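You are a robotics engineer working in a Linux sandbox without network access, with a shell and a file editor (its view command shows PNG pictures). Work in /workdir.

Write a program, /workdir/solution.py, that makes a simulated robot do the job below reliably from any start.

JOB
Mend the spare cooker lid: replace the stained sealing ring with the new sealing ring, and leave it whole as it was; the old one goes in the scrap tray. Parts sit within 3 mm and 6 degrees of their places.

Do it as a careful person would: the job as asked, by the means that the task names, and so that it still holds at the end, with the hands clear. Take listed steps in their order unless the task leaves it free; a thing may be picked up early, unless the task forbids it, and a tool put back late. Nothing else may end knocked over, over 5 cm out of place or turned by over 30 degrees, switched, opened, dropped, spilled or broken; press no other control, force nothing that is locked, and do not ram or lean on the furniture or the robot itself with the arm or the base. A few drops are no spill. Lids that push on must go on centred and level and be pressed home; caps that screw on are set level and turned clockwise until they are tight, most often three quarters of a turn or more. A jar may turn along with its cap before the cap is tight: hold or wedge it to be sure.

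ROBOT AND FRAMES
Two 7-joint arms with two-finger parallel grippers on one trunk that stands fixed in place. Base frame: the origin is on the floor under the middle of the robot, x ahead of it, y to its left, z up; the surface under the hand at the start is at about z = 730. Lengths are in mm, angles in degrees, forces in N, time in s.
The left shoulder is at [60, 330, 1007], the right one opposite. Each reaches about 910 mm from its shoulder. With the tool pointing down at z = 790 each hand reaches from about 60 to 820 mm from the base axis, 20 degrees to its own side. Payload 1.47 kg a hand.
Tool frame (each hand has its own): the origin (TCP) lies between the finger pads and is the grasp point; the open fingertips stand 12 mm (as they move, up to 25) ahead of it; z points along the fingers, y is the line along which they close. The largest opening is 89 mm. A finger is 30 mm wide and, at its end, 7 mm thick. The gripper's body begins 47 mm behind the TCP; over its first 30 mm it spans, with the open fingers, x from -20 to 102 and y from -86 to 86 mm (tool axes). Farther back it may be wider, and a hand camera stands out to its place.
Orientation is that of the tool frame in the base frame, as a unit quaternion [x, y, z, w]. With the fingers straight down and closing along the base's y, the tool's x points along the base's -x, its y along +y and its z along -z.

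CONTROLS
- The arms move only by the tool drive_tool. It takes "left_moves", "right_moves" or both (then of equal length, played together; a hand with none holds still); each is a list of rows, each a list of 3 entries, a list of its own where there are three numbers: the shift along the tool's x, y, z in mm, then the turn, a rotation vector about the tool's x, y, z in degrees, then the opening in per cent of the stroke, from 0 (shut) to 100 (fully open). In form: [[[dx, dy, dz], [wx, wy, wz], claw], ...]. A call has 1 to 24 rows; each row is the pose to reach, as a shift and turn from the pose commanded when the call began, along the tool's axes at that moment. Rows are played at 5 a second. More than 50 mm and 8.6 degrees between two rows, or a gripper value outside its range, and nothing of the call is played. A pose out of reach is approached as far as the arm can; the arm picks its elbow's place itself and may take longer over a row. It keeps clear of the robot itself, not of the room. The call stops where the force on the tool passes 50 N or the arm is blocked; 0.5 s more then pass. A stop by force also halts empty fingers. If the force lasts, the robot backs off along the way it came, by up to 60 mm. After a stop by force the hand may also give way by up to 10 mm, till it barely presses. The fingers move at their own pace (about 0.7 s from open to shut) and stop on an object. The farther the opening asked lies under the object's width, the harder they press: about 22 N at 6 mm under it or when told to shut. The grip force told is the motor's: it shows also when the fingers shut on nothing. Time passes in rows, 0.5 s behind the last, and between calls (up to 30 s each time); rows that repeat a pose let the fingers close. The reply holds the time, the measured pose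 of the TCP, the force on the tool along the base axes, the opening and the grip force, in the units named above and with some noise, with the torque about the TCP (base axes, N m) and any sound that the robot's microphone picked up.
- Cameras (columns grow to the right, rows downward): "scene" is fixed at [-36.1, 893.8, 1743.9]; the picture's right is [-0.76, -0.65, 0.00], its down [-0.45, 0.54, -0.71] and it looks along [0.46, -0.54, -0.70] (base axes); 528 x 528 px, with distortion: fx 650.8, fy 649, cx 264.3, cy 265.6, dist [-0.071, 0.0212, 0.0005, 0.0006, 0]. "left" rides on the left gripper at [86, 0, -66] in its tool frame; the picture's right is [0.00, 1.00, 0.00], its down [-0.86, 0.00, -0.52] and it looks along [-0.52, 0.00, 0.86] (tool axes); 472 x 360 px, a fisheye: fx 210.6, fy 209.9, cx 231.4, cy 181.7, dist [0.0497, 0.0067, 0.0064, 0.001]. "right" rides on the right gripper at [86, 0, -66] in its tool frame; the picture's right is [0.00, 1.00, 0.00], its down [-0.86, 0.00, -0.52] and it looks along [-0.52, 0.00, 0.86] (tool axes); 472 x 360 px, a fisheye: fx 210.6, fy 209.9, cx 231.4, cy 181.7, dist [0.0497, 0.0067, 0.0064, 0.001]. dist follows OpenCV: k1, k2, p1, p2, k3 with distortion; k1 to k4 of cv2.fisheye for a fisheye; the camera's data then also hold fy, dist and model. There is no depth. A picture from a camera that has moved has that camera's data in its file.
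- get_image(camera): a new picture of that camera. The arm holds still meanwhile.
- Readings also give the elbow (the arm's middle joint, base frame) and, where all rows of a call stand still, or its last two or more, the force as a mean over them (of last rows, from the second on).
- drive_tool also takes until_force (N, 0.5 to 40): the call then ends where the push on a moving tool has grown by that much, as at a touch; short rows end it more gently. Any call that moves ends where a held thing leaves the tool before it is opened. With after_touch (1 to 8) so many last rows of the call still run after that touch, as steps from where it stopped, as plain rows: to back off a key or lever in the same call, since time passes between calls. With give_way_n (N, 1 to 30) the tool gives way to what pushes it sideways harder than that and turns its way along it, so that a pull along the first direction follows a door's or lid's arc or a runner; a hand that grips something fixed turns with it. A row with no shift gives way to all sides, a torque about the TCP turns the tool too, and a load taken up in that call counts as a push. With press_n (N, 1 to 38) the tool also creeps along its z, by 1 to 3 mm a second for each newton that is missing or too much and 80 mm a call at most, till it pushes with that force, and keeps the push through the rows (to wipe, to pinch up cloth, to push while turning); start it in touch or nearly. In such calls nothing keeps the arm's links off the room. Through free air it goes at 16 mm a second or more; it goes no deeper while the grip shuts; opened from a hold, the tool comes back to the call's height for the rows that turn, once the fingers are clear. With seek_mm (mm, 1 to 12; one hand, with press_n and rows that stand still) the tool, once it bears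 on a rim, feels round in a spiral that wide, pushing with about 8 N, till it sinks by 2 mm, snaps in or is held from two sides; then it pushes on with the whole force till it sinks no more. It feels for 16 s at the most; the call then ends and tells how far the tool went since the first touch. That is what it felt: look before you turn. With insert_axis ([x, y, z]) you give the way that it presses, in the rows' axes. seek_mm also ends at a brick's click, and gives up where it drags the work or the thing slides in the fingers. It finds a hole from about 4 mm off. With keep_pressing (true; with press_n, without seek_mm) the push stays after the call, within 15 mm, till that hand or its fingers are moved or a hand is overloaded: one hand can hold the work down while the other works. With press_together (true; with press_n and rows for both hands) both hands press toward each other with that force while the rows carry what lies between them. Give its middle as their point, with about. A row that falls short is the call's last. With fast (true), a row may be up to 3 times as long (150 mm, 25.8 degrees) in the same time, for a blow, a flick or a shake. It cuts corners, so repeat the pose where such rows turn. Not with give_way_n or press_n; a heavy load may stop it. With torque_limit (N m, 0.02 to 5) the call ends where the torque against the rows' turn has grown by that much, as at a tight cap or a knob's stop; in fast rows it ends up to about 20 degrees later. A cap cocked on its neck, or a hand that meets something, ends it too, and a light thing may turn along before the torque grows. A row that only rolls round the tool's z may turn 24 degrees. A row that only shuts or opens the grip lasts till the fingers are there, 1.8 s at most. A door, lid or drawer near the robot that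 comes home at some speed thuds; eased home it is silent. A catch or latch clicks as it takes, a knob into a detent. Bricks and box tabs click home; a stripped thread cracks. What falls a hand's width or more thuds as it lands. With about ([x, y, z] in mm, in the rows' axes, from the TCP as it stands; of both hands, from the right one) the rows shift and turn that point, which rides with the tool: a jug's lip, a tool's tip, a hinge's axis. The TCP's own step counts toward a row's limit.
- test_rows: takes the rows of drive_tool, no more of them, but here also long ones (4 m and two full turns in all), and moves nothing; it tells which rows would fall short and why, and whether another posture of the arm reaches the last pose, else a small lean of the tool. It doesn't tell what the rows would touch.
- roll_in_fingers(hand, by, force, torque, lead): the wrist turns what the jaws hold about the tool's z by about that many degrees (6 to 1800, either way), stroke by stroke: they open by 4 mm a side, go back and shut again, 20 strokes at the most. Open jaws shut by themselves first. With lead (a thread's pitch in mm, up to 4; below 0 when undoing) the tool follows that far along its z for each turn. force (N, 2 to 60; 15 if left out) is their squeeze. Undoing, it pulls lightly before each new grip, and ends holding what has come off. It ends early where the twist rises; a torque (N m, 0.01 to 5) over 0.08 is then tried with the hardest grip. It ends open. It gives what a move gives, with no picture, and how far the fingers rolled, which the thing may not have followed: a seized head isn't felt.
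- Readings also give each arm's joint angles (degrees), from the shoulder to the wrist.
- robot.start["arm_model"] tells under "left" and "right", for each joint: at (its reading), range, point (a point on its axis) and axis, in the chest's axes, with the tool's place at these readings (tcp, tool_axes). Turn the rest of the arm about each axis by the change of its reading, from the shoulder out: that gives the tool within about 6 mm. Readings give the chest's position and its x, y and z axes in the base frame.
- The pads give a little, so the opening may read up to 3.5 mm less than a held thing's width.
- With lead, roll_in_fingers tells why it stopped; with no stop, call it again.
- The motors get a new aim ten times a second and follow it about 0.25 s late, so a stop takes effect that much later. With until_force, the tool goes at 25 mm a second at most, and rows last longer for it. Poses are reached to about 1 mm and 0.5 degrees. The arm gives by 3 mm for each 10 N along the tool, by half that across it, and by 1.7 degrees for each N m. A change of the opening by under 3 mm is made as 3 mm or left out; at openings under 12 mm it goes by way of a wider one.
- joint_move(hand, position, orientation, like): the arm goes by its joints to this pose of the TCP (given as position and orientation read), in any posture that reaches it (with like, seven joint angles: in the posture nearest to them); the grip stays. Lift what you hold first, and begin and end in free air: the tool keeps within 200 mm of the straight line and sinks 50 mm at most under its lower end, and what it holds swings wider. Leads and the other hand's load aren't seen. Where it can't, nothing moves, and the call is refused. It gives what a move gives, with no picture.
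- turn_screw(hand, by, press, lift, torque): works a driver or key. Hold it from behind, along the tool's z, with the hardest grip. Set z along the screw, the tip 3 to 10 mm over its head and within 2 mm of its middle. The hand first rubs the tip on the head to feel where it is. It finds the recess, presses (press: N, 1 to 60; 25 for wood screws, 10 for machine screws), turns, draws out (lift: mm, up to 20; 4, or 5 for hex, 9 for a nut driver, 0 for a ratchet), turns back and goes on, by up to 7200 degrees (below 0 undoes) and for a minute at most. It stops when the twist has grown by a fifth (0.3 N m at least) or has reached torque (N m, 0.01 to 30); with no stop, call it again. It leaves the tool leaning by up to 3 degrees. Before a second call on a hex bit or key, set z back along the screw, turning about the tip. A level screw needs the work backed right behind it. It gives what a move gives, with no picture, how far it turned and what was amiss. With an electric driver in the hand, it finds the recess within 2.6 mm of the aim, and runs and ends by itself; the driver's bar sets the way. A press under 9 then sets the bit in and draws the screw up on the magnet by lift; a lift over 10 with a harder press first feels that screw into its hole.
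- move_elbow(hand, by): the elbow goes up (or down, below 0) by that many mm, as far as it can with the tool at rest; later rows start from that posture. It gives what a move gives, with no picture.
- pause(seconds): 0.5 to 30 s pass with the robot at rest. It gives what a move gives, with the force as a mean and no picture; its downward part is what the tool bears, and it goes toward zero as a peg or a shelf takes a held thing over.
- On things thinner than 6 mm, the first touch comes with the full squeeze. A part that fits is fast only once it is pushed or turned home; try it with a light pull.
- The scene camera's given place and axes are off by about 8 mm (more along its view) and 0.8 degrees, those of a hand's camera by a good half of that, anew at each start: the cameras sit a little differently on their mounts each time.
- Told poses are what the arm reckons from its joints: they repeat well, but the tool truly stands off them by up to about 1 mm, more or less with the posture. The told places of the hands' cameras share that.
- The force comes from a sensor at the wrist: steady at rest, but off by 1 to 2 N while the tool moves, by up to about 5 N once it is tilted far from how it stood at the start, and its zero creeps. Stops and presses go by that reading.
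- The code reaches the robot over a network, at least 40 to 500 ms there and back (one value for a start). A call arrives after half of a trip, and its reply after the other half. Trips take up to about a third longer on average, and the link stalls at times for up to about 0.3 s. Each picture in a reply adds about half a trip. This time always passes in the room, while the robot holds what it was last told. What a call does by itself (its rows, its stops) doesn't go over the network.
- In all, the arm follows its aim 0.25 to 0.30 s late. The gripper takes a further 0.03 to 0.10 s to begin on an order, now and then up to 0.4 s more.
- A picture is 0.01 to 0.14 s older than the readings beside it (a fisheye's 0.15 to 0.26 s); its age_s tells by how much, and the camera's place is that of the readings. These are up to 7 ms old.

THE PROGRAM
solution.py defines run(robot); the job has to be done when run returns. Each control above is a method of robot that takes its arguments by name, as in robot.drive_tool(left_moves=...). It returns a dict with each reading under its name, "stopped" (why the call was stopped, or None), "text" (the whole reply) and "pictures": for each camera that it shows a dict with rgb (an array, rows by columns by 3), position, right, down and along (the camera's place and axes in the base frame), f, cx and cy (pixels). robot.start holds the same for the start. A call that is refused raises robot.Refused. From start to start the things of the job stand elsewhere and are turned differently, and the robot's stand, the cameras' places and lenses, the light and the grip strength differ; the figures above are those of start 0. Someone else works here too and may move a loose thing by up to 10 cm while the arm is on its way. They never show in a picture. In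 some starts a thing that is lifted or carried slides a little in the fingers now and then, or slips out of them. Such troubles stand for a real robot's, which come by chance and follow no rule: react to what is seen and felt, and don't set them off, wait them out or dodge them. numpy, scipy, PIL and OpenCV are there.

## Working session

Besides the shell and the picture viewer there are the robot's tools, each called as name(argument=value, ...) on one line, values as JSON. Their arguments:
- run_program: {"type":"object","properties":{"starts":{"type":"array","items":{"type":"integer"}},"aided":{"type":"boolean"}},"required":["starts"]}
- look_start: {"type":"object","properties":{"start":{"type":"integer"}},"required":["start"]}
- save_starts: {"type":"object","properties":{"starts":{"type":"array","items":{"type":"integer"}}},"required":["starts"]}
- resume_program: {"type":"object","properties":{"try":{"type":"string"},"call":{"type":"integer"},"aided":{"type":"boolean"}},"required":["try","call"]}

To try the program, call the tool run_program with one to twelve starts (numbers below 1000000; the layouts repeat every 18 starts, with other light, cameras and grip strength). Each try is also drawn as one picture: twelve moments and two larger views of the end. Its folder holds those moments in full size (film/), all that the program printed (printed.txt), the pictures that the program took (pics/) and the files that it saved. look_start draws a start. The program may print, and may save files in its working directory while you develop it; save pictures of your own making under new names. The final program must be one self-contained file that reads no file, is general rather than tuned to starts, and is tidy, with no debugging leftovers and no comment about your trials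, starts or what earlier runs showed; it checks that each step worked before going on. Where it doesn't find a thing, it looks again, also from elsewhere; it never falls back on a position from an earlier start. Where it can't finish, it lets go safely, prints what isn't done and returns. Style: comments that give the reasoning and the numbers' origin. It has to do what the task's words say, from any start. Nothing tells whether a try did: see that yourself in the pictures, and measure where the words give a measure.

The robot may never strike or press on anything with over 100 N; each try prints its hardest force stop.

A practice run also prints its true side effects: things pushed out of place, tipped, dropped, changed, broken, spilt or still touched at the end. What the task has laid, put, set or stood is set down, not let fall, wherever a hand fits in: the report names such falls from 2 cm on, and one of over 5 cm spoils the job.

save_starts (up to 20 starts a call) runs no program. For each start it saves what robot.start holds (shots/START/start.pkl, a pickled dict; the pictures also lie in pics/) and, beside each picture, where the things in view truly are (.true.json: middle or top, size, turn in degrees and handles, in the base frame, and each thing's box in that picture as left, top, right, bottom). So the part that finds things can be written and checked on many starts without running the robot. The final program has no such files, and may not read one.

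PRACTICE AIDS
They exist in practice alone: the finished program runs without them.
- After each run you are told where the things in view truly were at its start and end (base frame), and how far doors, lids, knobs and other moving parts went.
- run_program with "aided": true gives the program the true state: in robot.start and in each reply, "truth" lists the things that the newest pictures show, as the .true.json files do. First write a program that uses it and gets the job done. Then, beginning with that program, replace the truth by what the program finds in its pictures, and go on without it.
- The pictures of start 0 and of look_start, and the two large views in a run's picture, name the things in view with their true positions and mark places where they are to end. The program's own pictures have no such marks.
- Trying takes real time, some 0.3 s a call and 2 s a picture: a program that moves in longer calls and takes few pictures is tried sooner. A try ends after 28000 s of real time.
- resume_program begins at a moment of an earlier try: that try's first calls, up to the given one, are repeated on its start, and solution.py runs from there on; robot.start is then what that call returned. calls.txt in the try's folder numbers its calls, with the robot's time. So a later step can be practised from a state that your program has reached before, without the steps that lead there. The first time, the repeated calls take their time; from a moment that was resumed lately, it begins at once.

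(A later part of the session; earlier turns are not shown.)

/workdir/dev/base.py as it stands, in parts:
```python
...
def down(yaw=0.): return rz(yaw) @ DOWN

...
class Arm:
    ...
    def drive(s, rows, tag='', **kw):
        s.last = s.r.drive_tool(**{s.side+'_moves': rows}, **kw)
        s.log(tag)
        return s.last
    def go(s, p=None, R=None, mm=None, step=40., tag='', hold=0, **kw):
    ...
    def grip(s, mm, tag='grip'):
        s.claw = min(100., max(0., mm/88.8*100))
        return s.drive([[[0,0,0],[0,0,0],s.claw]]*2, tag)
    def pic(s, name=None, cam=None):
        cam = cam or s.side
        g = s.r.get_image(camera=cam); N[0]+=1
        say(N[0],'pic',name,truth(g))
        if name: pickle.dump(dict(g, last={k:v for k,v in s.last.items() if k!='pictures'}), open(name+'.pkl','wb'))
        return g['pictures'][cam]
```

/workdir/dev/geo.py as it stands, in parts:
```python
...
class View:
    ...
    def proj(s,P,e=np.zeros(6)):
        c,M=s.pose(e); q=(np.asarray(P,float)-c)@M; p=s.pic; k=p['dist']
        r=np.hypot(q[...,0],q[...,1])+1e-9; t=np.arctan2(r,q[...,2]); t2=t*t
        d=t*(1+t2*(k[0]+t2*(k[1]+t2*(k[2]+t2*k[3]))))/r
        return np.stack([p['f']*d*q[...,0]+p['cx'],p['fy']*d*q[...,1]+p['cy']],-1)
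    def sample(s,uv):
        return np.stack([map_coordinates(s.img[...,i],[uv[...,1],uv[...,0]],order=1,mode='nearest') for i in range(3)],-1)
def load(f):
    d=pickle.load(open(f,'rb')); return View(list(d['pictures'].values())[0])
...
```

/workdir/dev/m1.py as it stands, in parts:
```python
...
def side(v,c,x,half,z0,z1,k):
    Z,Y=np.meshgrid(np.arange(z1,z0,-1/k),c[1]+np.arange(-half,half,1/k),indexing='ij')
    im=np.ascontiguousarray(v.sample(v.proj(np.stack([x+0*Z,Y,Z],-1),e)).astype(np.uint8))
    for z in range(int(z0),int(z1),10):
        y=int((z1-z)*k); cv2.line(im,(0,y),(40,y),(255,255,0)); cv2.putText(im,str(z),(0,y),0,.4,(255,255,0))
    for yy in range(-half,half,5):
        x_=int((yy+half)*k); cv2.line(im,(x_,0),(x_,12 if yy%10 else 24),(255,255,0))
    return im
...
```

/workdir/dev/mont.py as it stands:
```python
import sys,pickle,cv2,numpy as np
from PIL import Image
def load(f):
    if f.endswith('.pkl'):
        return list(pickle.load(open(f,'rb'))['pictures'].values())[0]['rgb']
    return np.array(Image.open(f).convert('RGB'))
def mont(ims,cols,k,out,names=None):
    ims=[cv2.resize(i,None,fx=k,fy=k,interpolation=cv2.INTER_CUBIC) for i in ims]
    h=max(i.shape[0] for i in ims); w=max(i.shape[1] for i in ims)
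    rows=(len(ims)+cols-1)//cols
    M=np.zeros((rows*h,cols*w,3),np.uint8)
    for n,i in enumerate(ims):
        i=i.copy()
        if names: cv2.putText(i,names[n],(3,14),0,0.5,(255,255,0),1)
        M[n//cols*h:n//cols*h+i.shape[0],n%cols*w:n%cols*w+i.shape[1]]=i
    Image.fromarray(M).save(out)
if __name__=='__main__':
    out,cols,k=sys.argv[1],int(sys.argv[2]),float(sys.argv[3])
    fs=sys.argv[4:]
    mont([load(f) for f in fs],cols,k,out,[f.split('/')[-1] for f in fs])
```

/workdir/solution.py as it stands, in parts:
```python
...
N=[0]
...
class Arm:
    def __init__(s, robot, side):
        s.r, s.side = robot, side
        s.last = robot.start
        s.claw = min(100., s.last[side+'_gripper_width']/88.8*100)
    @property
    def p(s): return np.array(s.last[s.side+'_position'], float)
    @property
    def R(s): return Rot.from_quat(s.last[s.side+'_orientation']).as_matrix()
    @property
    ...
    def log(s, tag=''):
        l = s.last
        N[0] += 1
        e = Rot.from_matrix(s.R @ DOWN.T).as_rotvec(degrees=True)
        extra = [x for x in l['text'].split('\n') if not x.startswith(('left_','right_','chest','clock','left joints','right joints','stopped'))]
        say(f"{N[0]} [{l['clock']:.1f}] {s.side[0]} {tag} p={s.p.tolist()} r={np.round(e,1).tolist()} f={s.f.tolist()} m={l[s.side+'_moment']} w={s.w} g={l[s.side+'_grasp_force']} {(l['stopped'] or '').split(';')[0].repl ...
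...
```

resume_program(try="005_start0", call=68, aided=true)

```text
start 0: the program ran to its end; ended at 163 s after 57 calls; force stops 0; side effects: none; picture: runs/006_start0/film.png
truly, at the start (base frame, mm): new sealing ring middle [512.0, 322.0, 738.0], turned 60.0 degrees; liner plate middle [600.0, 40.0, 814.0], turned -90.0 degrees; liner retaining cap middle [600.0, 40.0, 833.0], turned -90.0 degrees; vent shield middle [600.0, 96.0, 817.0], turned -90.0 degrees; float valve cap middle [640.0, 0.0, 815.0], turned -90.0 degrees; stained sealing ring middle [600.0, 40.0, 796.0], turned -90.0 degrees; scrap top [625.0, -281.0, 734.0], turned -83.0 degrees; spare cooker lid middle [600.0, 40.0, 787.0], turned -90.0 degrees
truly, at the end (base frame, mm): new sealing ring middle [600.0, 40.0, 796.0], turned 60.0 degrees; liner plate middle [401.0, -290.0, 740.0], turned -90.0 degrees; liner retaining cap middle [401.0, 40.0, 740.0], turned -90.0 degrees; vent shield middle [399.0, -40.0, 739.0], turned -90.0 degrees; float valve cap middle [401.0, -120.0, 738.0], turned -90.0 degrees; stained sealing ring middle [625.0, -276.0, 742.0], turned -90.0 degrees; scrap top [625.0, -281.0, 734.0], turned -83.0 degrees; spare cooker lid middle [600.0, 40.0, 787.0], turned -90.0 degrees; leaflet middle [883.0, 64.0, 863.0], turned -91.0 degrees; scrap tray middle [625.0, -281.0, 740.0], turned -83.0 degrees
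```

```bash
cd /workdir; R=$(ls -d runs/*|tail -1); echo $R; grep -E 'pull|pic|TOUCH|grip|heard|stop|reach' $R/log.txt | sed -E 's/r=\[[^]]*\] //; s/(plate|black|vent|orange):[^ ]* ?//g'; python3 dev/mont.py v/b.png 3 1.3 $R/d{1,3,6,9}.pkl $R/e{2,3,5,6,8}.pkl
```

```text
runs/006_start0
2 pic d0 new:512,322,738/60/0 old:600,40,796/-90/0 lid:600,40,787/-90/0
3 [108.9] r  p=[599.9, -53.2, 821.1] f=[-0.1, -0.4, 1.2] m=[-0.02, -0.02, 0.02] w=30.4 g=0.4 stopped in row 2 (right hand): TOUCH 
4 pic d1 new:512,322,738/60/0 old:600,40,796/-90/0 lid:600,40,787/-90/0
6 [111.4] r grip p=[600.2, -53.2, 822.4] f=[-0.6, -0.4, 0.7] m=[0.04, -0.06, 0.05] w=13.2 g=22.3  
7 pic d2 new:512,322,738/60/0 old:600,41,796/-90/0 lid:600,40,787/-90/0
8 [112.8] r pull p=[600.0, -53.1, 825.2] f=[-0.1, 0.0, -0.5] m=[-0.07, -0.02, 0.01] w=13.2 g=22.1  
9 pic None new:512,322,738/60/0 old:600,41,799/-90/0 lid:600,40,787/-90/0
10 [114.2] r pull p=[599.8, -53.5, 828.9] f=[0.1, 0.1, -0.6] m=[-0.09, 0.01, 0.01] w=13.2 g=21.7  
11 pic None new:512,322,738/60/0 old:600,40,802/-90/0 lid:600,40,787/-90/0
12 [115.6] r pull p=[599.7, -53.2, 831.3] f=[-0.1, 0.0, -0.6] m=[-0.07, -0.01, 0.01] w=13.2 g=21.7  
13 pic None new:512,322,738/60/0 old:600,40,805/-90/0 lid:600,40,787/-90/0
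14 [116.9] r pull p=[599.7, -53.4, 834.0] f=[0.1, 0.3, -0.6] m=[-0.11, 0.01, 0.01] w=13.2 g=21.9  
15 pic None new:512,322,738/60/0 old:600,40,808/-90/0 lid:600,40,787/-90/0
16 [118.3] r pull p=[599.7, -53.5, 837.2] f=[0.1, -0.2, -0.4] m=[-0.04, 0.01, 0.01] w=13.2 g=21.6  
17 pic None new:512,322,738/60/0 old:599,40,811/-90/0 lid:600,40,787/-90/0
19 pic d3 new:512,322,738/60/0 old:601,41,863/-90/0 lid:600,40,787/-90/0
20 pic d3s new:512,322,738/60/0 old:601,41,863/-90/0 lid:600,40,787/-90/0
22 pic d4 new:512,322,738/60/0 old:626,-276,864/-90/0 lid:600,40,787/-90/0
24 pic d5 new:512,322,738/60/0 old:625,-276,759/-90/0 lid:600,40,787/-90/0
25 [127.6] r  p=[625.1, -370.0, 768.1] f=[0.0, 0.0, 0.3] m=[-0.06, 0.0, 0.0] w=13.2 g=21.7 stopped in row 11 (right hand): TOUCH 
26 pic d6 new:512,322,738/60/0 old:625,-276,742/-90/0 lid:600,40,787/-90/0
27 [129.0] r grip p=[625.1, -370.0, 768.1] f=[-0.1, 0.0, 0.6] m=[0.0, -0.01, 0.0] w=22.3 g=0.1  
28 pic d7 new:512,322,738/60/0 old:625,-276,742/-90/0 lid:600,40,787/-90/0
30 pic d8 new:512,322,738/60/0 old:625,-276,742/-90/0 lid:600,40,787/-90/0
32 pic d9 new:512,322,738/60/0 old:625,-276,742/-90/0 lid:600,40,787/-90/0
34 pic d10 new:512,322,738/60/0 old:625,-276,742/-90/0 lid:600,40,787/-90/0
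36 pic d11 new:512,322,738/60/0 old:625,-276,742/-90/0 lid:600,40,787/-90/0
39 pic e0 new:512,322,738/60/0 old:625,-276,742/-90/0 lid:600,40,787/-90/0
41 pic e1 new:512,322,738/60/0 old:625,-276,742/-90/0 lid:600,40,787/-90/0
43 [148.4] l grip p=[512.2, 414.4, 763.9] f=[0.2, -0.3, 0.8] m=[0.06, 0.07, 0.02] w=13.2 g=21.5  
44 pic e2 new:512,321,738/60/0 old:625,-276,742/-90/0 lid:600,40,787/-90/0
46 pic e3 new:512,322,865/60/0 old:625,-276,742/-90/0 lid:600,40,787/-90/0
48 pic e4 new:599,39,864/60/0 old:625,-276,742/-90/0 lid:600,40,787/-90/0
50 pic e5 new:600,39,817/60/0 old:625,-276,742/-90/0 lid:600,40,787/-90/0
51 [158.0] l  p=[600.5, 133.5, 821.8] f=[0.0, -0.3, 0.0] m=[0.08, -0.03, 0.0] w=13.2 g=22.2 stopped in row 13 (left hand): TOUCH 
52 pic e6 new:600,40,796/60/0 old:625,-276,742/-90/0 lid:600,40,787/-90/0
53 [159.4] l grip p=[600.4, 133.5, 821.8] f=[-0.3, -0.4, 0.1] m=[0.04, -0.04, 0.01] w=23.6 g=0.0  
54 pic e7 new:600,40,796/60/0 old:625,-276,742/-90/0 lid:600,40,787/-90/0
57 pic e8 new:600,40,796/60/0 old:625,-276,742/-90/0 lid:600,40,787/-90/0
```

View /workdir/v/b.png

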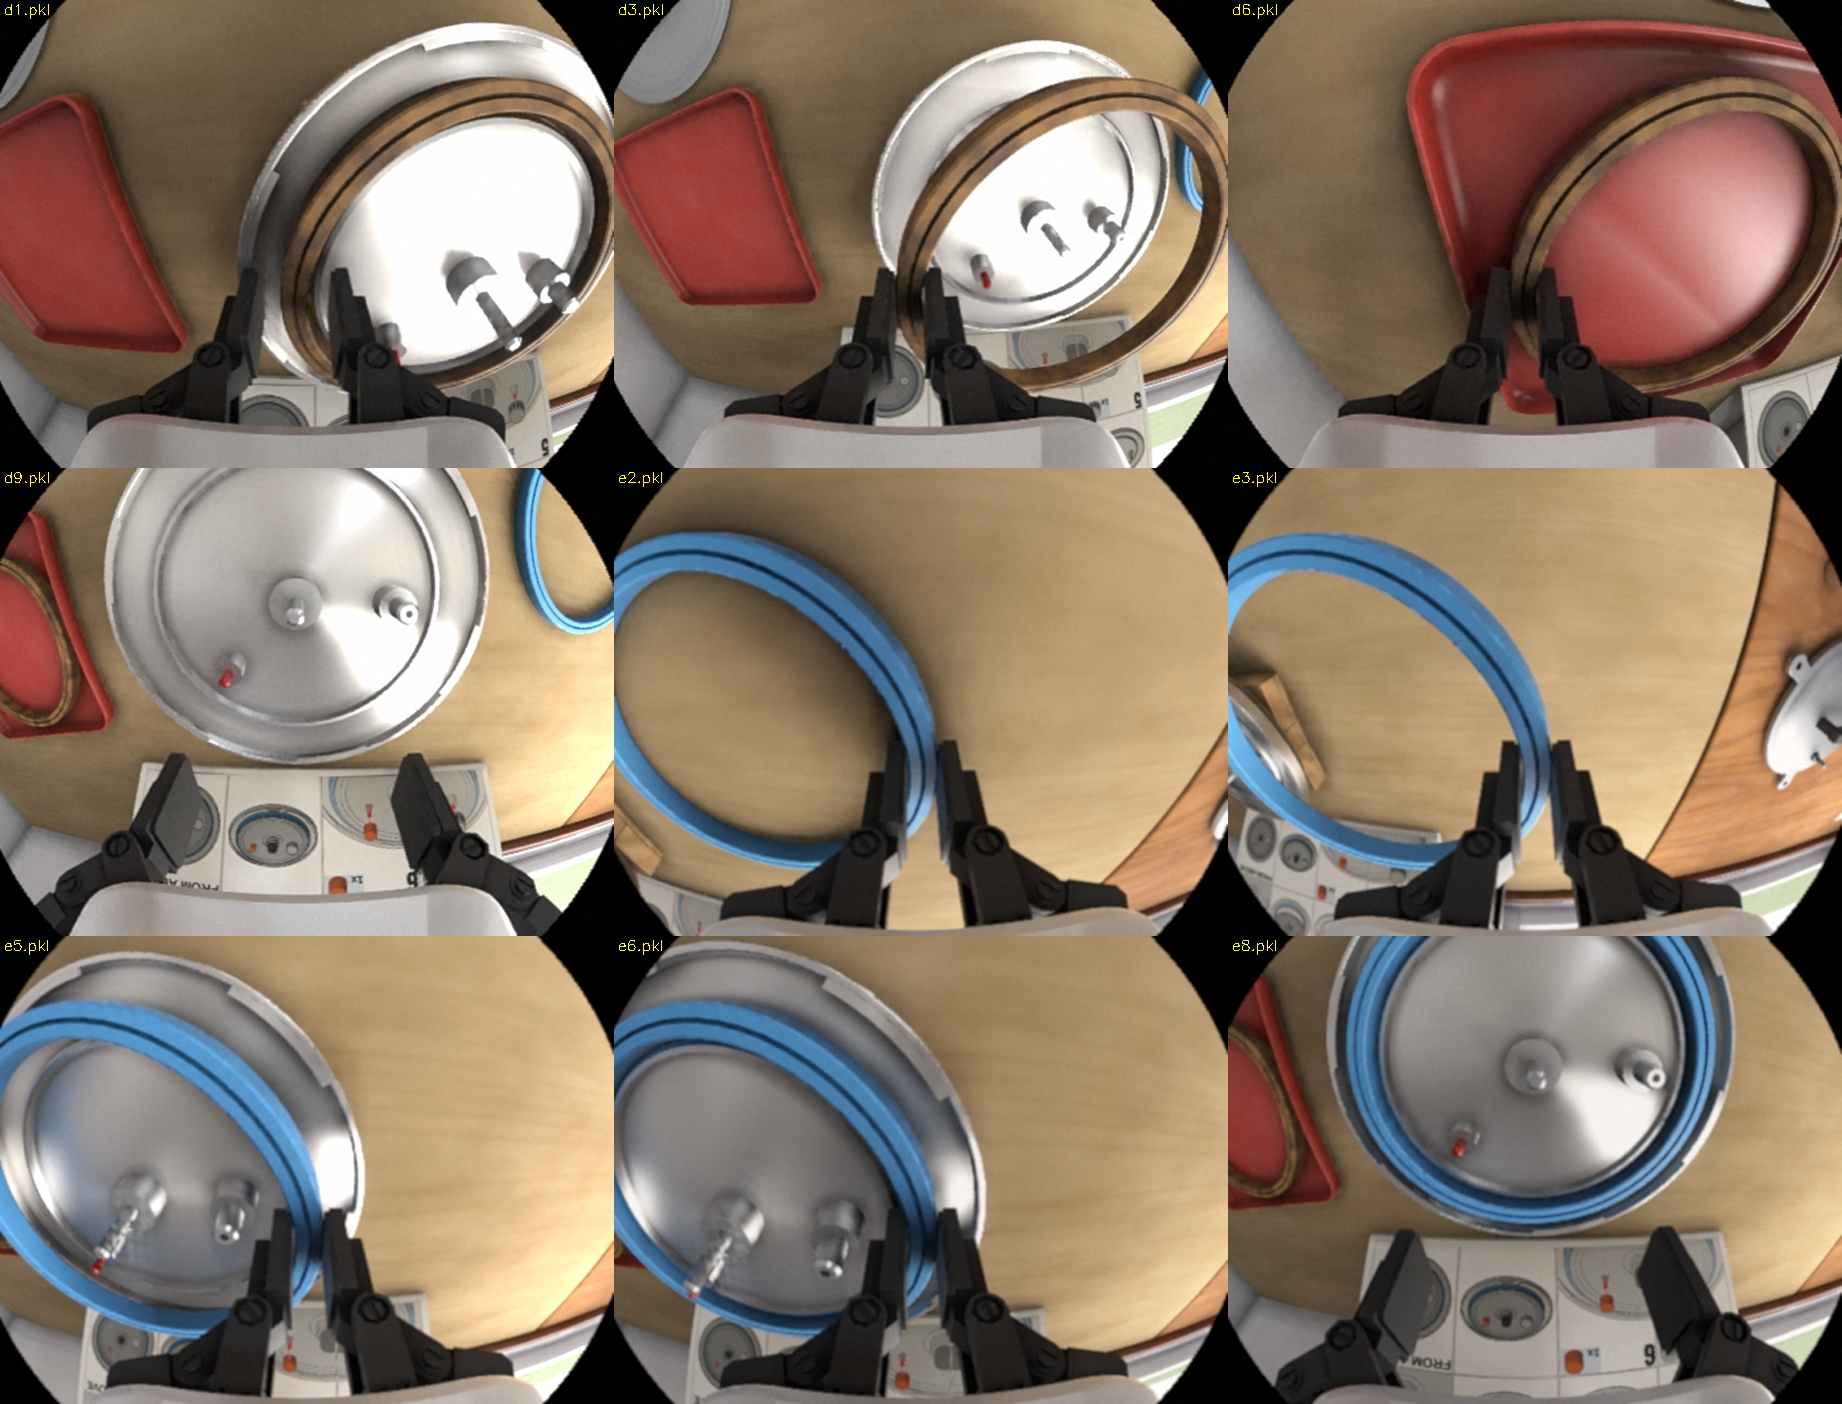

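```bash
cd /workdir; tail -2 runs/006_start0/calls.txt
cat dev/base.py > solution.py; cat >> solution.py <<'EOF'

def run(robot):
    c = np.array([600,40,807.])
    L, Rr = Arm(robot,'left'), Arm(robot,'right')
    L.go([400,380,1000], down())
    Rr.last=L.last; A = Rr
    A.go([400.6,-290.1,800], down(), mm=50, hold=2)
    A.go([400.6,-290.1,760.5], down(), hold=2)
    A.grip(0)
    A.go([400.6,-290.1,890], down())
    A.go([600,40,890], down(), hold=2); A.pic('f0')
    A.go([600,40,872], down(), hold=2); A.pic('f1')
    for dx,yaw in ((3,0),(2,0),(1.2,0),(0,3),(0,2),(0,1),(0,0)):
        A.go([600+dx,40,872], down(yaw), hold=2); A.go([600+dx,40,872], down(yaw), hold=2)
        A.go([600+dx,40,830], down(yaw), until_force=3, step=2, tag=f'plate {dx} {yaw}'); A.pic()
    A.grip(50); A.go([600,40,890], down()); A.pic('f2')
    for name,dia,z0,park,o in (('black',26,823,(400.3,39.5),(600,40)),('vent',30,807,(399.8,-40.3),(600.5,95.8)),('orange',16,807,(400.8,-120.1),(640,-0.3))):
        A.go([park[0],park[1],890], down(), mm=dia+14)
        A.go([park[0],park[1],758], down(), hold=2)
        A.grip(0)
        A.go([park[0],park[1],890], down())
        for dx in (3,2,1,0):
            A.go([o[0]+dx,o[1],z0+28+20], down(), hold=2); A.go([o[0]+dx,o[1],z0+28+20], down(), hold=2)
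            if dx==0: A.pic('g_'+name)
            A.go([o[0]+dx,o[1],z0+22], down(), until_force=3, step=2, tag=f'{name} {dx}'); A.pic()
        for F in (4,7,10,14,20):
            A.drive([[[0,0,0],[0,0,0],0]]*5, press_n=F, tag=f'press {F}')
            if 'click' in A.last['text']: break
        A.pic('h_'+name)
        A.grip(dia+12)
        A.go([o[0],o[1],890], down())
EOF
```

```text
124 162.7 s drive_tool
125 162.7 s get_image
```

resume_program(try="006_start0", call=124, aided=true)

```text
start 0: the program ran to its end; ended at 344 s after 127 calls; force stops 0; side effects: none; picture: runs/007_start0/film.png
truly, at the start (base frame, mm): new sealing ring middle [512.0, 322.0, 738.0], turned 60.0 degrees; liner plate middle [600.0, 40.0, 814.0], turned -90.0 degrees; liner retaining cap middle [600.0, 40.0, 833.0], turned -90.0 degrees; vent shield middle [600.0, 96.0, 817.0], turned -90.0 degrees; float valve cap middle [640.0, 0.0, 815.0], turned -90.0 degrees; stained sealing ring middle [600.0, 40.0, 796.0], turned -90.0 degrees; scrap top [625.0, -281.0, 734.0], turned -83.0 degrees; spare cooker lid middle [600.0, 40.0, 787.0], turned -90.0 degrees
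truly, at the end (base frame, mm): new sealing ring middle [601.0, 40.0, 796.0], turned 60.0 degrees; liner plate middle [602.0, 41.0, 814.0], turned -91.0 degrees; liner retaining cap middle [601.0, 41.0, 833.0], turned -90.0 degrees; vent shield middle [601.0, 97.0, 817.0], turned -89.0 degrees; float valve cap middle [641.0, 1.0, 815.0], turned -90.0 degrees; stained sealing ring middle [625.0, -276.0, 742.0], turned -90.0 degrees; scrap top [625.0, -281.0, 734.0], turned -83.0 degrees; spare cooker lid middle [601.0, 41.0, 787.0], turned -90.0 degrees; leaflet middle [883.0, 64.0, 863.0], turned -91.0 degrees; scrap tray middle [625.0, -281.0, 740.0], turned -83.0 degrees; vent weight middle [398.0, 735.0, 750.0], turned -90.0 degrees
```

```bash
cd /workdir; R=$(ls -d runs/*|tail -1); echo $R; grep -E 'pull|pic|TOUCH|grip|heard|stop|reach|press| r (plate|black|vent|orange)' $R/log.txt | sed -E 's/r=\[[^]]*\] //; s/(new|old):[^ ]* ?//g; s/m=\[[^]]*\] //; s/stopped in row.*hand\)://; s/[a-z]+:(40[0-9]|39[0-9]),[^ ]* //g; s/\/-90\/0//g'
```

```text
runs/007_start0
4 [170.6] r grip p=[400.4, -289.8, 760.5] f=[-0.6, 0.5, 1.1] w=34.0 g=21.8  
7 pic f0 plate:601,41,868 lid:600,40,787
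9 pic f1 plate:599,40,851 lid:600,40,787
12 [180.7] r plate 3 0 p=[602.4, 40.1, 866.7] f=[0.0, -0.2, -0.8] w=34.0 g=21.8  TOUCH 
13 pic None plate:603,40,845 lid:600,40,787
16 [186.4] r plate 2 0 p=[601.7, 40.1, 850.4] f=[-0.2, -0.1, -0.7] w=34.0 g=21.9  TOUCH 
17 pic None plate:602,41,829 lid:600,40,787
20 [194.2] r plate 1.2 0 p=[601.6, 40.7, 835.2] f=[-0.5, 0.0, 0.3] w=34.0 g=22.6  TOUCH 
21 pic None plate:602,41,814 lid:600,40,787
24 [200.7] r plate 0 3 p=[599.7, 40.6, 844.5] f=[0.9, 0.1, 1.0] w=34.0 g=21.7  TOUCH 
25 pic None plate:600,41,823/-88/6 lid:600,40,787
28 [207.3] r plate 0 2 p=[600.1, 40.5, 843.4] f=[0.5, -0.1, -0.3] w=34.0 g=22.0  TOUCH 
29 pic None plate:600,41,822/-89/5 lid:600,40,787
32 [215.0] r plate 0 1 p=[600.3, 39.6, 835.1] f=[0.6, 0.1, 0.7] w=34.0 g=22.1  TOUCH 
33 pic None plate:600,40,814 lid:600,40,787
36 [222.7] r plate 0 0 p=[600.4, 39.9, 834.9] f=[-0.2, -0.2, 0.6] w=34.0 g=22.1  TOUCH 
37 pic None plate:601,40,814/-91/0 lid:600,40,787
38 [224.1] r grip p=[600.4, 39.9, 834.9] f=[-0.1, -0.1, 0.5] w=50.4 g=0.0  
40 pic f2 plate:601,40,814/-91/0 lid:600,40,787
43 [230.4] r grip p=[400.5, 40.7, 758.2] f=[-0.1, 0.2, 0.6] w=25.9 g=21.5  
47 [237.3] r black 3 p=[602.9, 40.1, 863.6] f=[-0.1, 0.0, 0.8] w=25.9 g=21.8  TOUCH 
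48 pic None plate:601,40,814/-91/0 black:603,41,845 lid:600,40,787
51 [242.0] r black 2 p=[602.1, 39.7, 862.9] f=[-0.1, 0.1, 0.6] w=25.9 g=21.8  TOUCH 
52 pic None plate:601,40,814/-91/0 black:602,40,844 lid:600,40,787
55 [246.7] r black 1 p=[600.5, 39.9, 861.3] f=[0.1, -0.1, 0.6] w=25.9 g=21.4  TOUCH 
56 pic None plate:601,40,814/-91/0 black:601,40,843/-89/0 lid:600,40,787
59 pic g_black plate:601,40,814/-91/0 black:600,40,852 lid:600,40,787
60 [252.3] r black 0 p=[600.2, 40.2, 853.1] f=[0.1, -0.1, 0.7] w=25.9 g=21.8  TOUCH 
61 pic None plate:601,40,814/-91/0 black:600,41,835 lid:600,40,787
62 [254.3] r press 4 p=[600.4, 40.4, 853.0] f=[-1.4, -1.6, 4.7] w=25.9 g=22.3  
63 [255.9] r press 7 p=[600.5, 40.4, 852.9] f=[-2.9, -2.8, 7.7] w=25.9 g=22.3  
64 [257.6] r press 10 p=[600.5, 40.5, 852.8] f=[-4.4, -4.0, 10.4] w=25.9 g=21.9  
65 [259.2] r press 14 p=[601.1, 40.8, 851.7] f=[-4.6, -3.6, 12.4] w=25.9 g=22.0  ['heard: snap']
66 [260.9] r press 20 p=[601.7, 40.6, 850.3] f=[-5.6, -5.3, 17.9] w=25.9 g=22.0  
67 pic h_black plate:602,41,814/-91/0 black:601,41,833 lid:601,41,787
68 [262.6] r grip p=[601.6, 40.6, 850.3] f=[0.4, -0.5, 0.1] w=37.9 g=0.0  
72 [268.8] r grip p=[399.5, -39.6, 758.5] f=[0.2, -0.1, 0.5] w=30.0 g=21.9  
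76 [275.9] r vent 3 p=[603.8, 96.4, 847.7] f=[-0.3, 0.1, 0.9] w=30.0 g=21.9  TOUCH 
77 pic None plate:602,41,814/-91/0 black:601,41,833 vent:604,97,828/-90/1 lid:601,41,787
80 [280.4] r vent 2 p=[602.5, 95.4, 846.6] f=[-0.1, 0.3, 0.5] w=30.0 g=22.0  TOUCH 
81 pic None plate:602,41,814/-91/0 black:601,41,833 vent:602,96,827/-90/1 lid:601,41,787
84 [286.0] r vent 1 p=[601.5, 96.4, 837.6] f=[-0.2, 0.7, 1.3] w=30.0 g=21.4  TOUCH 
85 pic None plate:602,41,814/-91/0 black:601,41,833 vent:601,97,818/-89/0 lid:601,41,787
88 pic g_vent plate:602,41,814/-91/0 black:601,41,833 vent:600,97,835/-90/1 lid:601,41,787
89 [291.5] r vent 0 p=[600.4, 95.9, 837.7] f=[1.2, 0.4, 1.0] w=30.0 g=21.6  TOUCH 
90 pic None plate:602,41,814/-91/0 black:601,41,833 vent:600,96,818/-89/1 lid:601,41,787
91 [293.3] r press 4 p=[600.3, 95.9, 837.5] f=[1.2, 0.3, 3.2] w=30.0 g=21.7  
92 [295.0] r press 7 p=[600.8, 96.3, 837.4] f=[0.3, -0.2, 6.8] w=30.0 g=22.0  
93 [296.6] r press 10 p=[601.0, 95.9, 836.2] f=[-1.7, -2.4, 9.9] w=30.0 g=21.8  ['heard: snap']
94 [298.3] r press 14 p=[601.0, 95.9, 836.1] f=[-3.2, -3.3, 13.3] w=30.0 g=22.2  
95 [299.9] r press 20 p=[601.6, 96.1, 833.0] f=[-3.9, -5.3, 19.0] w=30.0 g=21.3  
96 pic h_vent plate:602,41,814/-91/0 black:601,41,833 vent:601,97,817/-89/0 lid:601,41,787
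97 [302.1] r grip p=[601.5, 96.1, 833.0] f=[0.1, -0.3, 0.6] w=42.0 g=0.0  
101 [308.7] r grip p=[400.3, -119.2, 757.9] f=[0.1, 0.2, 0.5] w=14.4 g=22.4  
105 [316.9] r orange 3 p=[642.3, 0.0, 843.8] f=[-0.1, 0.4, 1.0] w=16.1 g=22.0  TOUCH 
106 pic None plate:602,41,814/-91/0 black:601,41,833 vent:601,97,817/-89/0 orange:643,1,824 lid:601,41,787
109 [321.7] r orange 2 p=[641.8, -0.9, 843.8] f=[0.0, -0.2, 0.6] w=16.1 g=22.2  TOUCH 
110 pic None plate:602,41,814/-91/0 black:601,41,833 vent:601,97,817/-89/0 orange:643,0,824 lid:601,41,787
113 [327.4] r orange 1 p=[641.3, 0.2, 836.1] f=[0.1, -0.2, 1.0] w=16.1 g=22.1  TOUCH 
114 pic None plate:602,41,814/-91/0 black:601,41,833 vent:601,97,817/-89/0 orange:642,1,817 lid:601,41,787
117 pic g_orange plate:602,41,814/-91/0 black:601,41,833 vent:601,97,817/-89/0 orange:640,1,835 lid:601,41,787
118 [333.1] r orange 0 p=[640.3, -0.1, 836.2] f=[0.9, -0.1, 1.1] w=16.1 g=22.0  TOUCH 
119 pic None plate:602,41,814/-91/0 black:601,41,833 vent:601,97,817/-89/0 orange:641,0,817 lid:601,41,787
120 [334.9] r press 4 p=[640.4, 0.1, 836.0] f=[0.7, -0.2, 4.4] w=16.1 g=22.2  
121 [336.5] r press 7 p=[640.6, 0.3, 836.0] f=[-0.4, -0.6, 7.0] w=16.1 g=21.9  
122 [338.2] r press 10 p=[641.3, 0.4, 835.9] f=[-1.5, -1.4, 9.5] w=16.1 g=21.7  
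123 [339.8] r press 14 p=[640.8, 0.2, 835.0] f=[-4.7, -3.5, 14.7] w=16.1 g=21.9  ['heard: snap']
124 [341.5] r press 20 p=[641.5, 0.1, 833.1] f=[-5.6, -3.8, 19.3] w=16.1 g=21.7  
125 pic h_orange plate:602,41,814/-91/0 black:601,41,833 vent:601,97,817/-89/0 orange:641,1,815 lid:601,41,787
126 [343.3] r grip p=[641.5, 0.0, 833.0] f=[0.1, -0.3, 0.5] w=28.1 g=0.1  
```

```bash
cd /workdir; cat > dev/m3.py <<'EOF'
import sys; sys.path.insert(0,'dev')
from geo import *
from mont import mont
out=[]
for s in range(18):
    d=pickle.load(open(f'shots/{s}/start.pkl','rb'))
    X,Y=np.meshgrid(np.arange(1000,100,-5.),np.arange(800,-800,-5.),indexing='ij')
    P=np.stack([X,Y,730+0*X],-1)
    L,R=View(d['pictures']['left']),View(d['pictures']['right'])
    im=np.where((Y>(L.c[1]+R.c[1])/2)[...,None],L.sample(L.proj(P)),R.sample(R.proj(P))).astype(np.uint8).copy()
    for x in (200,300): cv2.line(im,(0,int((1000-x)/5)),(320,int((1000-x)/5)),(0,255,0))
    for y in (-600,0,600): cv2.line(im,(int((800-y)/5),130),(int((800-y)/5),180),(0,255,0))
    out.append(im)
mont(out,4,1.4,'v/a.png',[str(i) for i in range(18)])
EOF
python3 dev/m3.py
```

```text
(no output)
```

View /workdir/v/a.png

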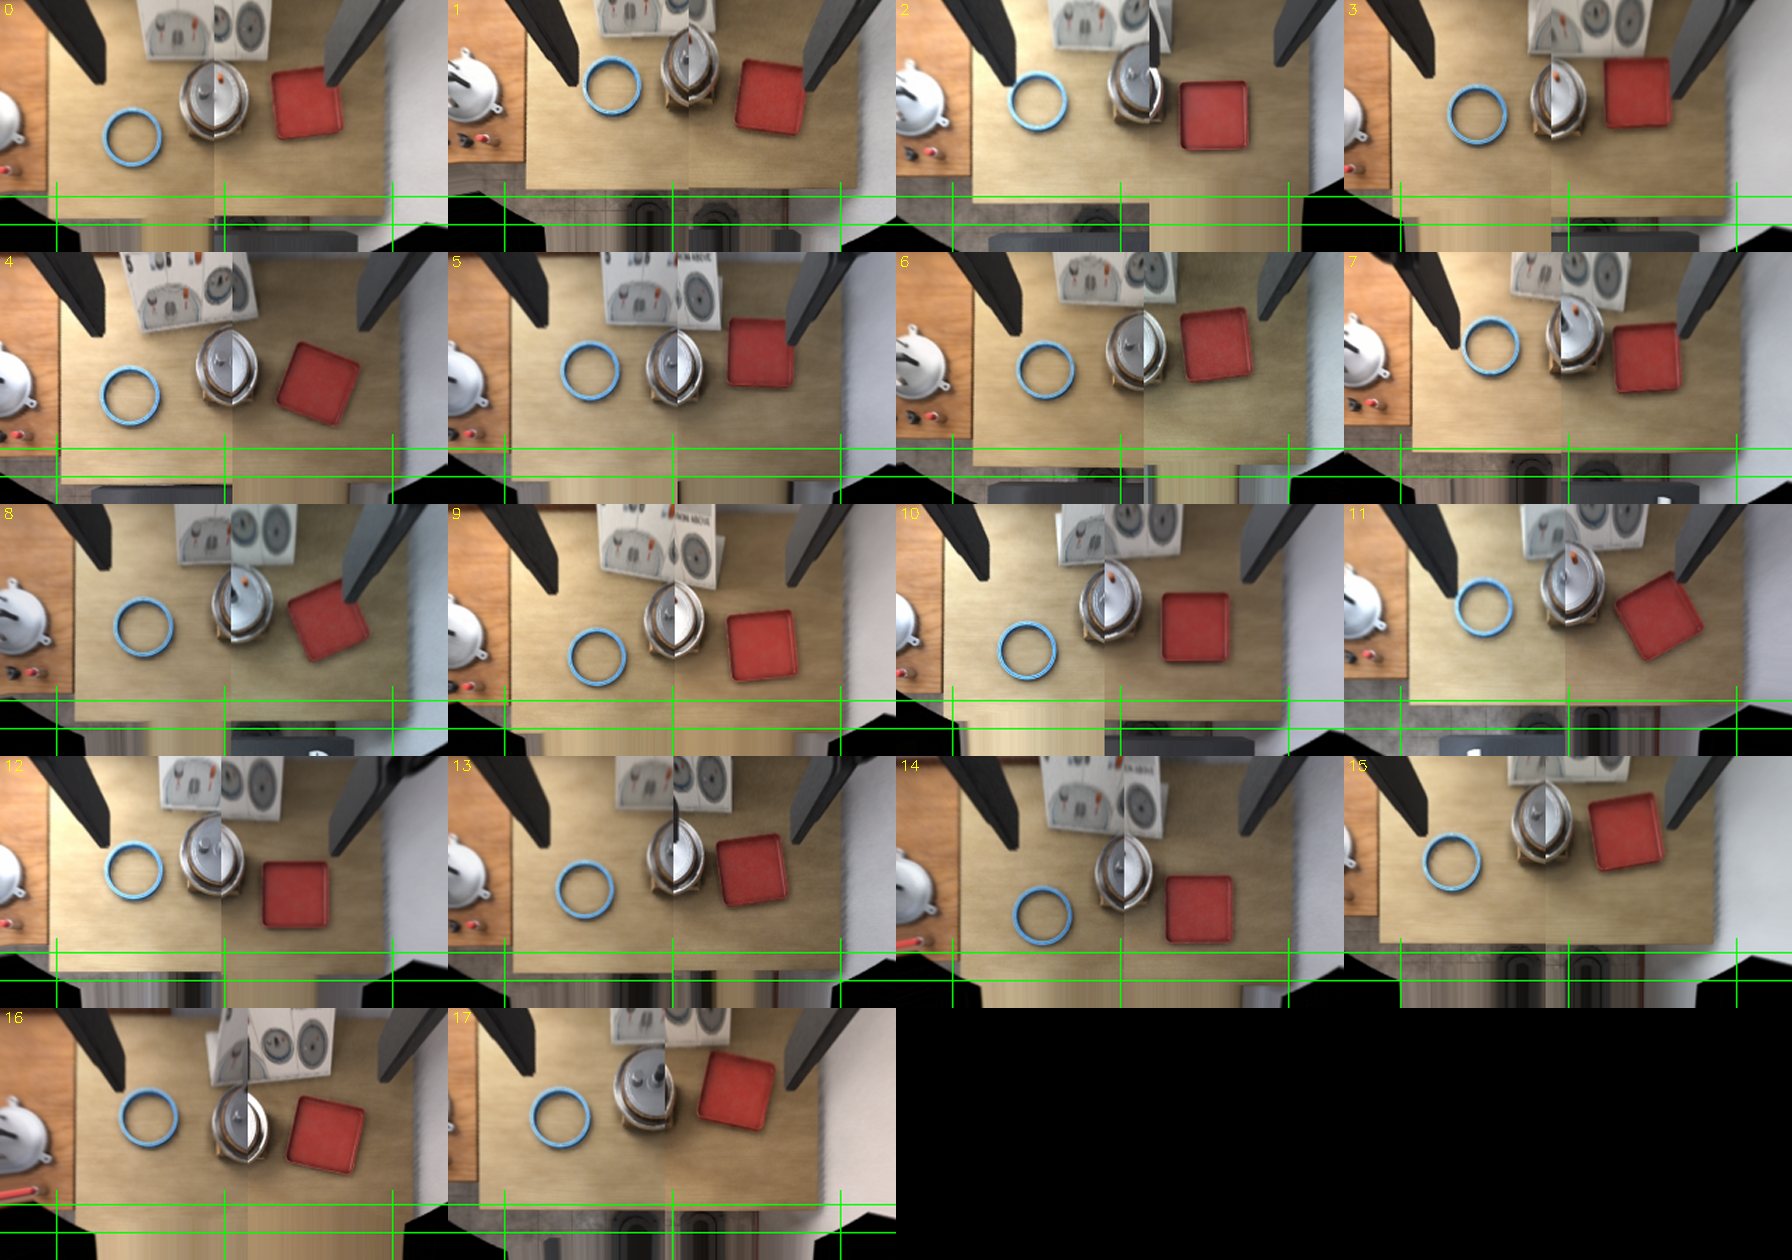

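```bash
cd /workdir; cat > dev/aided.py <<'EOF'
import numpy as np, cv2, pickle, math
from scipy.spatial.transform import Rotation as Rot
DOWN = np.array([[-1.,0,0],[0,1,0],[0,0,-1]])
def rz(d): return Rot.from_euler('z', d, degrees=True).as_matrix()
def ry(d): return Rot.from_euler('y', d, degrees=True).as_matrix()
def down(yaw=0., lean=0.): return rz(yaw) @ ry(-lean) @ DOWN
SHORT={'new sealing ring':'new','liner plate':'plate','liner retaining cap':'black','vent shield':'vent','float valve cap':'orange','stained sealing ring':'old','spare cooker lid':'lid','scrap':'tray'}
T={}; N=[0]; PICS=[]
def say(*a): print(*a, file=open('log.txt','a'))
def upd(g):
    ch=[]
    for t in g.get('truth',[]):
        if t['name'] in SHORT:
            k=SHORT[t['name']]; v=(list(t.get('centre',t.get('top'))),t['yaw'],t.get('tilt',0))
            if T.get(k)!=v: ch.append(f"{k}:{','.join(str(int(x)) for x in v[0])}/{int(v[1])}/{v[2]}")
            T[k]=v
    return ' '.join(ch)
def tip(w): return np.interp(w,[0,10,20,30,40,60,88.8],[24.8,25.5,25.8,25.3,24.5,21.5,12.8])
class Arm:
    def __init__(s, robot, side):
        s.r, s.side = robot, side; s.last = robot.start; s.claw=100.
        s.cp, s.cR = s.p, s.R; s.sg = 1 if side=='left' else -1
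        s.sh=np.array([60,330*s.sg,1007.])
    @property
    def p(s): return np.array(s.last[s.side+'_position'], float)
    @property
    def R(s): return Rot.from_quat(s.last[s.side+'_orientation']).as_matrix()
    @property
    def w(s): return s.last[s.side+'_gripper_width']
    def stretch(s,p,R):
        v=np.array(p)-247*R[:,2]-s.sh; h=v@R[:,2]
        return math.hypot(math.sqrt(v@v-h*h)-76,h)
    def lean(s,p,yaw=0):
        for l in range(0,25):
            if s.stretch(p,down(yaw,l))<632: return l
        return 24
    def drive(s, rows, tag='', **kw):
        l = s.last = s.r.drive_tool(**{s.side+'_moves': rows}, **kw); N[0]+=1
        e = Rot.from_matrix(s.R @ DOWN.T).as_rotvec(degrees=True)
        extra = [x for x in l['text'].split('\n') if not x.startswith(('left_','right_','chest','clock','left joints','right joints','stopped'))]
        say(f"{N[0]} [{l['clock']:.1f}] {s.side[0]} {tag} p={s.p.tolist()} r={np.round(e,1).tolist()} f={l[s.side+'_wrist_force']} w={s.w} {(l['stopped'] or '').split(';')[0].replace('the force on the tool changed by as much as was asked','TOUCH')} {extra or ''} {upd(l)}")
        return l
    def go(s, p, R=None, mm=None, step=35., tag='', hold=0, **kw):
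        p = np.array(p, float); R = s.cR if R is None else R
        if mm is not None: s.claw = min(100., max(0., mm/88.8*100))
        while True:
            d = s.cR.T @ (p - s.cp); w = Rot.from_matrix(s.cR.T @ R).as_rotvec(degrees=True)
            n = max(1, int(math.ceil(max(np.linalg.norm(d)/step, np.linalg.norm(w)/8.)))); m = min(n, 24-hold)
            rows = [[list(d*(i+1)/n), list(w*(i+1)/n), s.claw] for i in range(m)]
            if m == n: rows += [rows[-1]]*hold
            l=s.drive(rows, tag, **kw)
            if l['stopped'] or 'out of reach' in l['text'] or 'press_n' in kw: s.cp,s.cR=s.p,s.R; return l
            s.cp=s.cp+s.cR@d*m/n; s.cR=s.cR@Rot.from_rotvec(w*m/n,degrees=True).as_matrix()
            s.cp=s.cp+.3*(s.p-s.cp)
            if m == n: return l
    def grip(s, mm): return s.go(s.cp,mm=mm,hold=1,tag='grip')
    def pic(s, name, cam=None):
        cam = cam or s.side
        g = s.r.get_image(camera=cam); N[0]+=1
        say(N[0],'pic',name,upd(g))
        pickle.dump(dict(pictures=g['pictures'],truth=dict(T),p=s.p,R=s.R,w=s.w,side=s.side), open(f'{N[0]:03d}_{name}.pkl','wb'))
def P(k): return np.array(T[k][0],float)
CAP={'orange':(16,16),'vent':(30,19),'black':(26,20),'plate':(34,19)}
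def check(A,k,tag,ref):
    d=A.R.T@(P(k)-A.p)
    if np.linalg.norm(d-ref)>2.2 or T[k][2]>2: print(f'TROUBLE {k} {tag} call {N[0]} off={np.round(d-ref,1).tolist()} tilt={T[k][2]} w={A.w}')
    return d
def transfer(A,k,dest,R,fit):
    dia,h=CAP[k]; o=P(k); z0=o[2]-h/2+(3 if k=='plate' else 0)
    up=-R[:,2]; dip=15*abs(R[2,0])
    off=up*tip(dia)+[0,0,2.5+dip]; off[:2]=up[:2]*(tip(dia)-6)
    if A.cp[2]<870: A.go([*A.cp[:2],885])
    A.go([*(o[:2]+off[:2]),885],R,mm=dia+14)
    A.go([*(o[:2]+off[:2]),z0+off[2]+30],hold=1); A.pic(k+'_pre')
    if np.linalg.norm(P(k)-o)>3:
        print('MOVED',k,o,P(k),N[0]); return transfer(A,k,dest,R,fit)
    A.go([*(o[:2]+off[:2]),z0+off[2]],until_force=4,step=5)
    A.grip(0); A.pic(k+'_grip'); ref=A.R.T@(P(k)-A.p)
    if not fit: A.go(A.cp+[0,0,8],step=2)
    A.go([*A.cp[:2],882],step=20); A.pic(k+'_up'); d=check(A,k,'up',ref)
    A.go([*(np.array(dest[:2])-(R@ref)[:2]),882],step=30); A.pic(k+'_over'); d=check(A,k,'over',d)
    if A.w<dia-5: print('LOST',k,T[k]); A.go(A.cp+[0,0,40],mm=88.8); A.pic('lost'); A.pic('lost','scene'); raise StopIteration
    t=np.array(dest,float)-R@ref
    if not fit:
        A.go(t+[0,0,8]); A.go(t-[0,0,6],until_force=2,step=2)
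    else:
        hz=38 if k=='plate' else 20
        for dx,dy in [(0,0),(1,0),(-1,0),(0,1),(0,-1),(1,1),(-1,1),(1,-1),(-1,-1)]:
            A.go(t+[dx,dy,hz],hold=1)
            if dx==dy==0: A.pic(k+'_hover'); check(A,k,'hover',d)
            A.go(t+[dx,dy,-4],until_force=2.5,step=2,tag='tap')
            if A.p[2]<t[2]+4: break
        else: print('NOFIT',k)
        if k!='plate':
            l=A.go(A.cp,hold=5,press_n=16,tag='press')
            if 'snap' not in l['text']: print('NOSNAP',k)
    A.pic(k+'_down'); A.grip(dia+12); A.go([*A.cp[:2],885]); A.pic(k+'_done')
def ring(A,k,yaw,dest,yaw2):
    o=P(k); R=down(yaw); R2=down(yaw2); sd=-A.sg
    g=o+R[:,1]*-94*sd; g[2]=o[2]+8-7+25.6
    A.go([*g[:2],890],R,mm=26); A.go(g+[0,0,40],hold=1); A.pic(k+'_pre')
    if np.linalg.norm(P(k)-o)>3:
        print('MOVED',k,o,P(k),N[0]); return ring(A,k,yaw,dest,yaw2)
    A.go(g,until_force=4,step=5); A.grip(0); A.pic(k+'_grip'); ref=A.R.T@(P(k)-A.p)
    A.go([*A.cp[:2],882],step=20); A.pic(k+'_up'); d=check(A,k,'up',ref)
    t=P(dest)-R2@ref; t[2]=(742 if dest=='tray' else 796)-ref@R2[2]; o=P(dest)
    A.go([*t[:2],882],R2,step=30); A.pic(k+'_over'); d=check(A,k,'over',d)
    if A.w<6: print('LOST',k,T[k]); A.go(A.cp+[0,0,40],mm=88.8); A.pic('lost'); A.pic('lost','scene'); raise StopIteration
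    if np.linalg.norm(P(dest)-o)>3: print('MOVED',dest,o,P(dest),N[0])
    t[:2]=(P(dest)-R2@d)[:2]
    A.go(t+[0,0,24],hold=1); A.pic(k+'_hover'); check(A,k,'hover',d)
    A.go(t-[0,0,4],until_force=2.5,step=2); A.pic(k+'_down'); A.grip(22); A.go([*A.cp[:2],900]); A.pic(k+'_done')
def home(A): A.go([*A.cp[:2],max(A.cp[2],920)]); A.go([380,A.sg*300,980],down(A.sg*40),mm=88.8,step=45)
def calib(A):
    c=P('lid')
    for i,(dx,dy,z,yaw) in enumerate(((-50,0,960,0),(-40,-50*A.sg,890,50),(-70,20*A.sg,885,100),(-60,70*A.sg,885,150),(-20,0,885,0))):
        p=[c[0]+dx,c[1]+dy,z]; A.go(p,down(yaw*A.sg),step=45,hold=1); A.pic(f'cal{A.side[0]}{i}')
def run(robot):
    upd(robot.start); L,Rr=Arm(robot,'left'),Arm(robot,'right')
    c=P('lid'); A,B=(L,Rr) if c[1]>15 else (Rr,L)
    try:
        home(A); A.pic('home'); home(B); B.pic('home'); calib(B); home(B); calib(A)
        seat={k:P(k) for k in CAP}
        park={'orange':[c[0]-290,c[1]+A.sg*250,738],'vent':[c[0]-290,c[1]+A.sg*190,739.5],'black':[c[0]-290,c[1]+A.sg*130,740],'plate':[c[0]-240,c[1]-A.sg*20,739.5]}
        Rk={k:down(A.sg*10,A.lean([*seat[k][:2],885],A.sg*10)) for k in CAP}
        for k in ('orange','vent','black','plate'): transfer(A,k,park[k],Rk[k],False)
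        if A is L: home(L)
        ty=(T['tray'][1]+45+135)%90-135
        ring(Rr,'old',-90,'tray',ty); home(Rr)
        ring(L,'new',90,'lid',90)
        if A is Rr: home(L)
        for k in ('plate','black','vent','orange'): transfer(A,k,seat[k]+[*(P('lid')-c)[:2],0],Rk[k],True)
        A.go([c[0]-20,c[1],900],down(),mm=88.8); A.pic('end'); home(A)
    except StopIteration: pass
EOF
cp dev/aided.py solution.py
```

```text
(no output)
```

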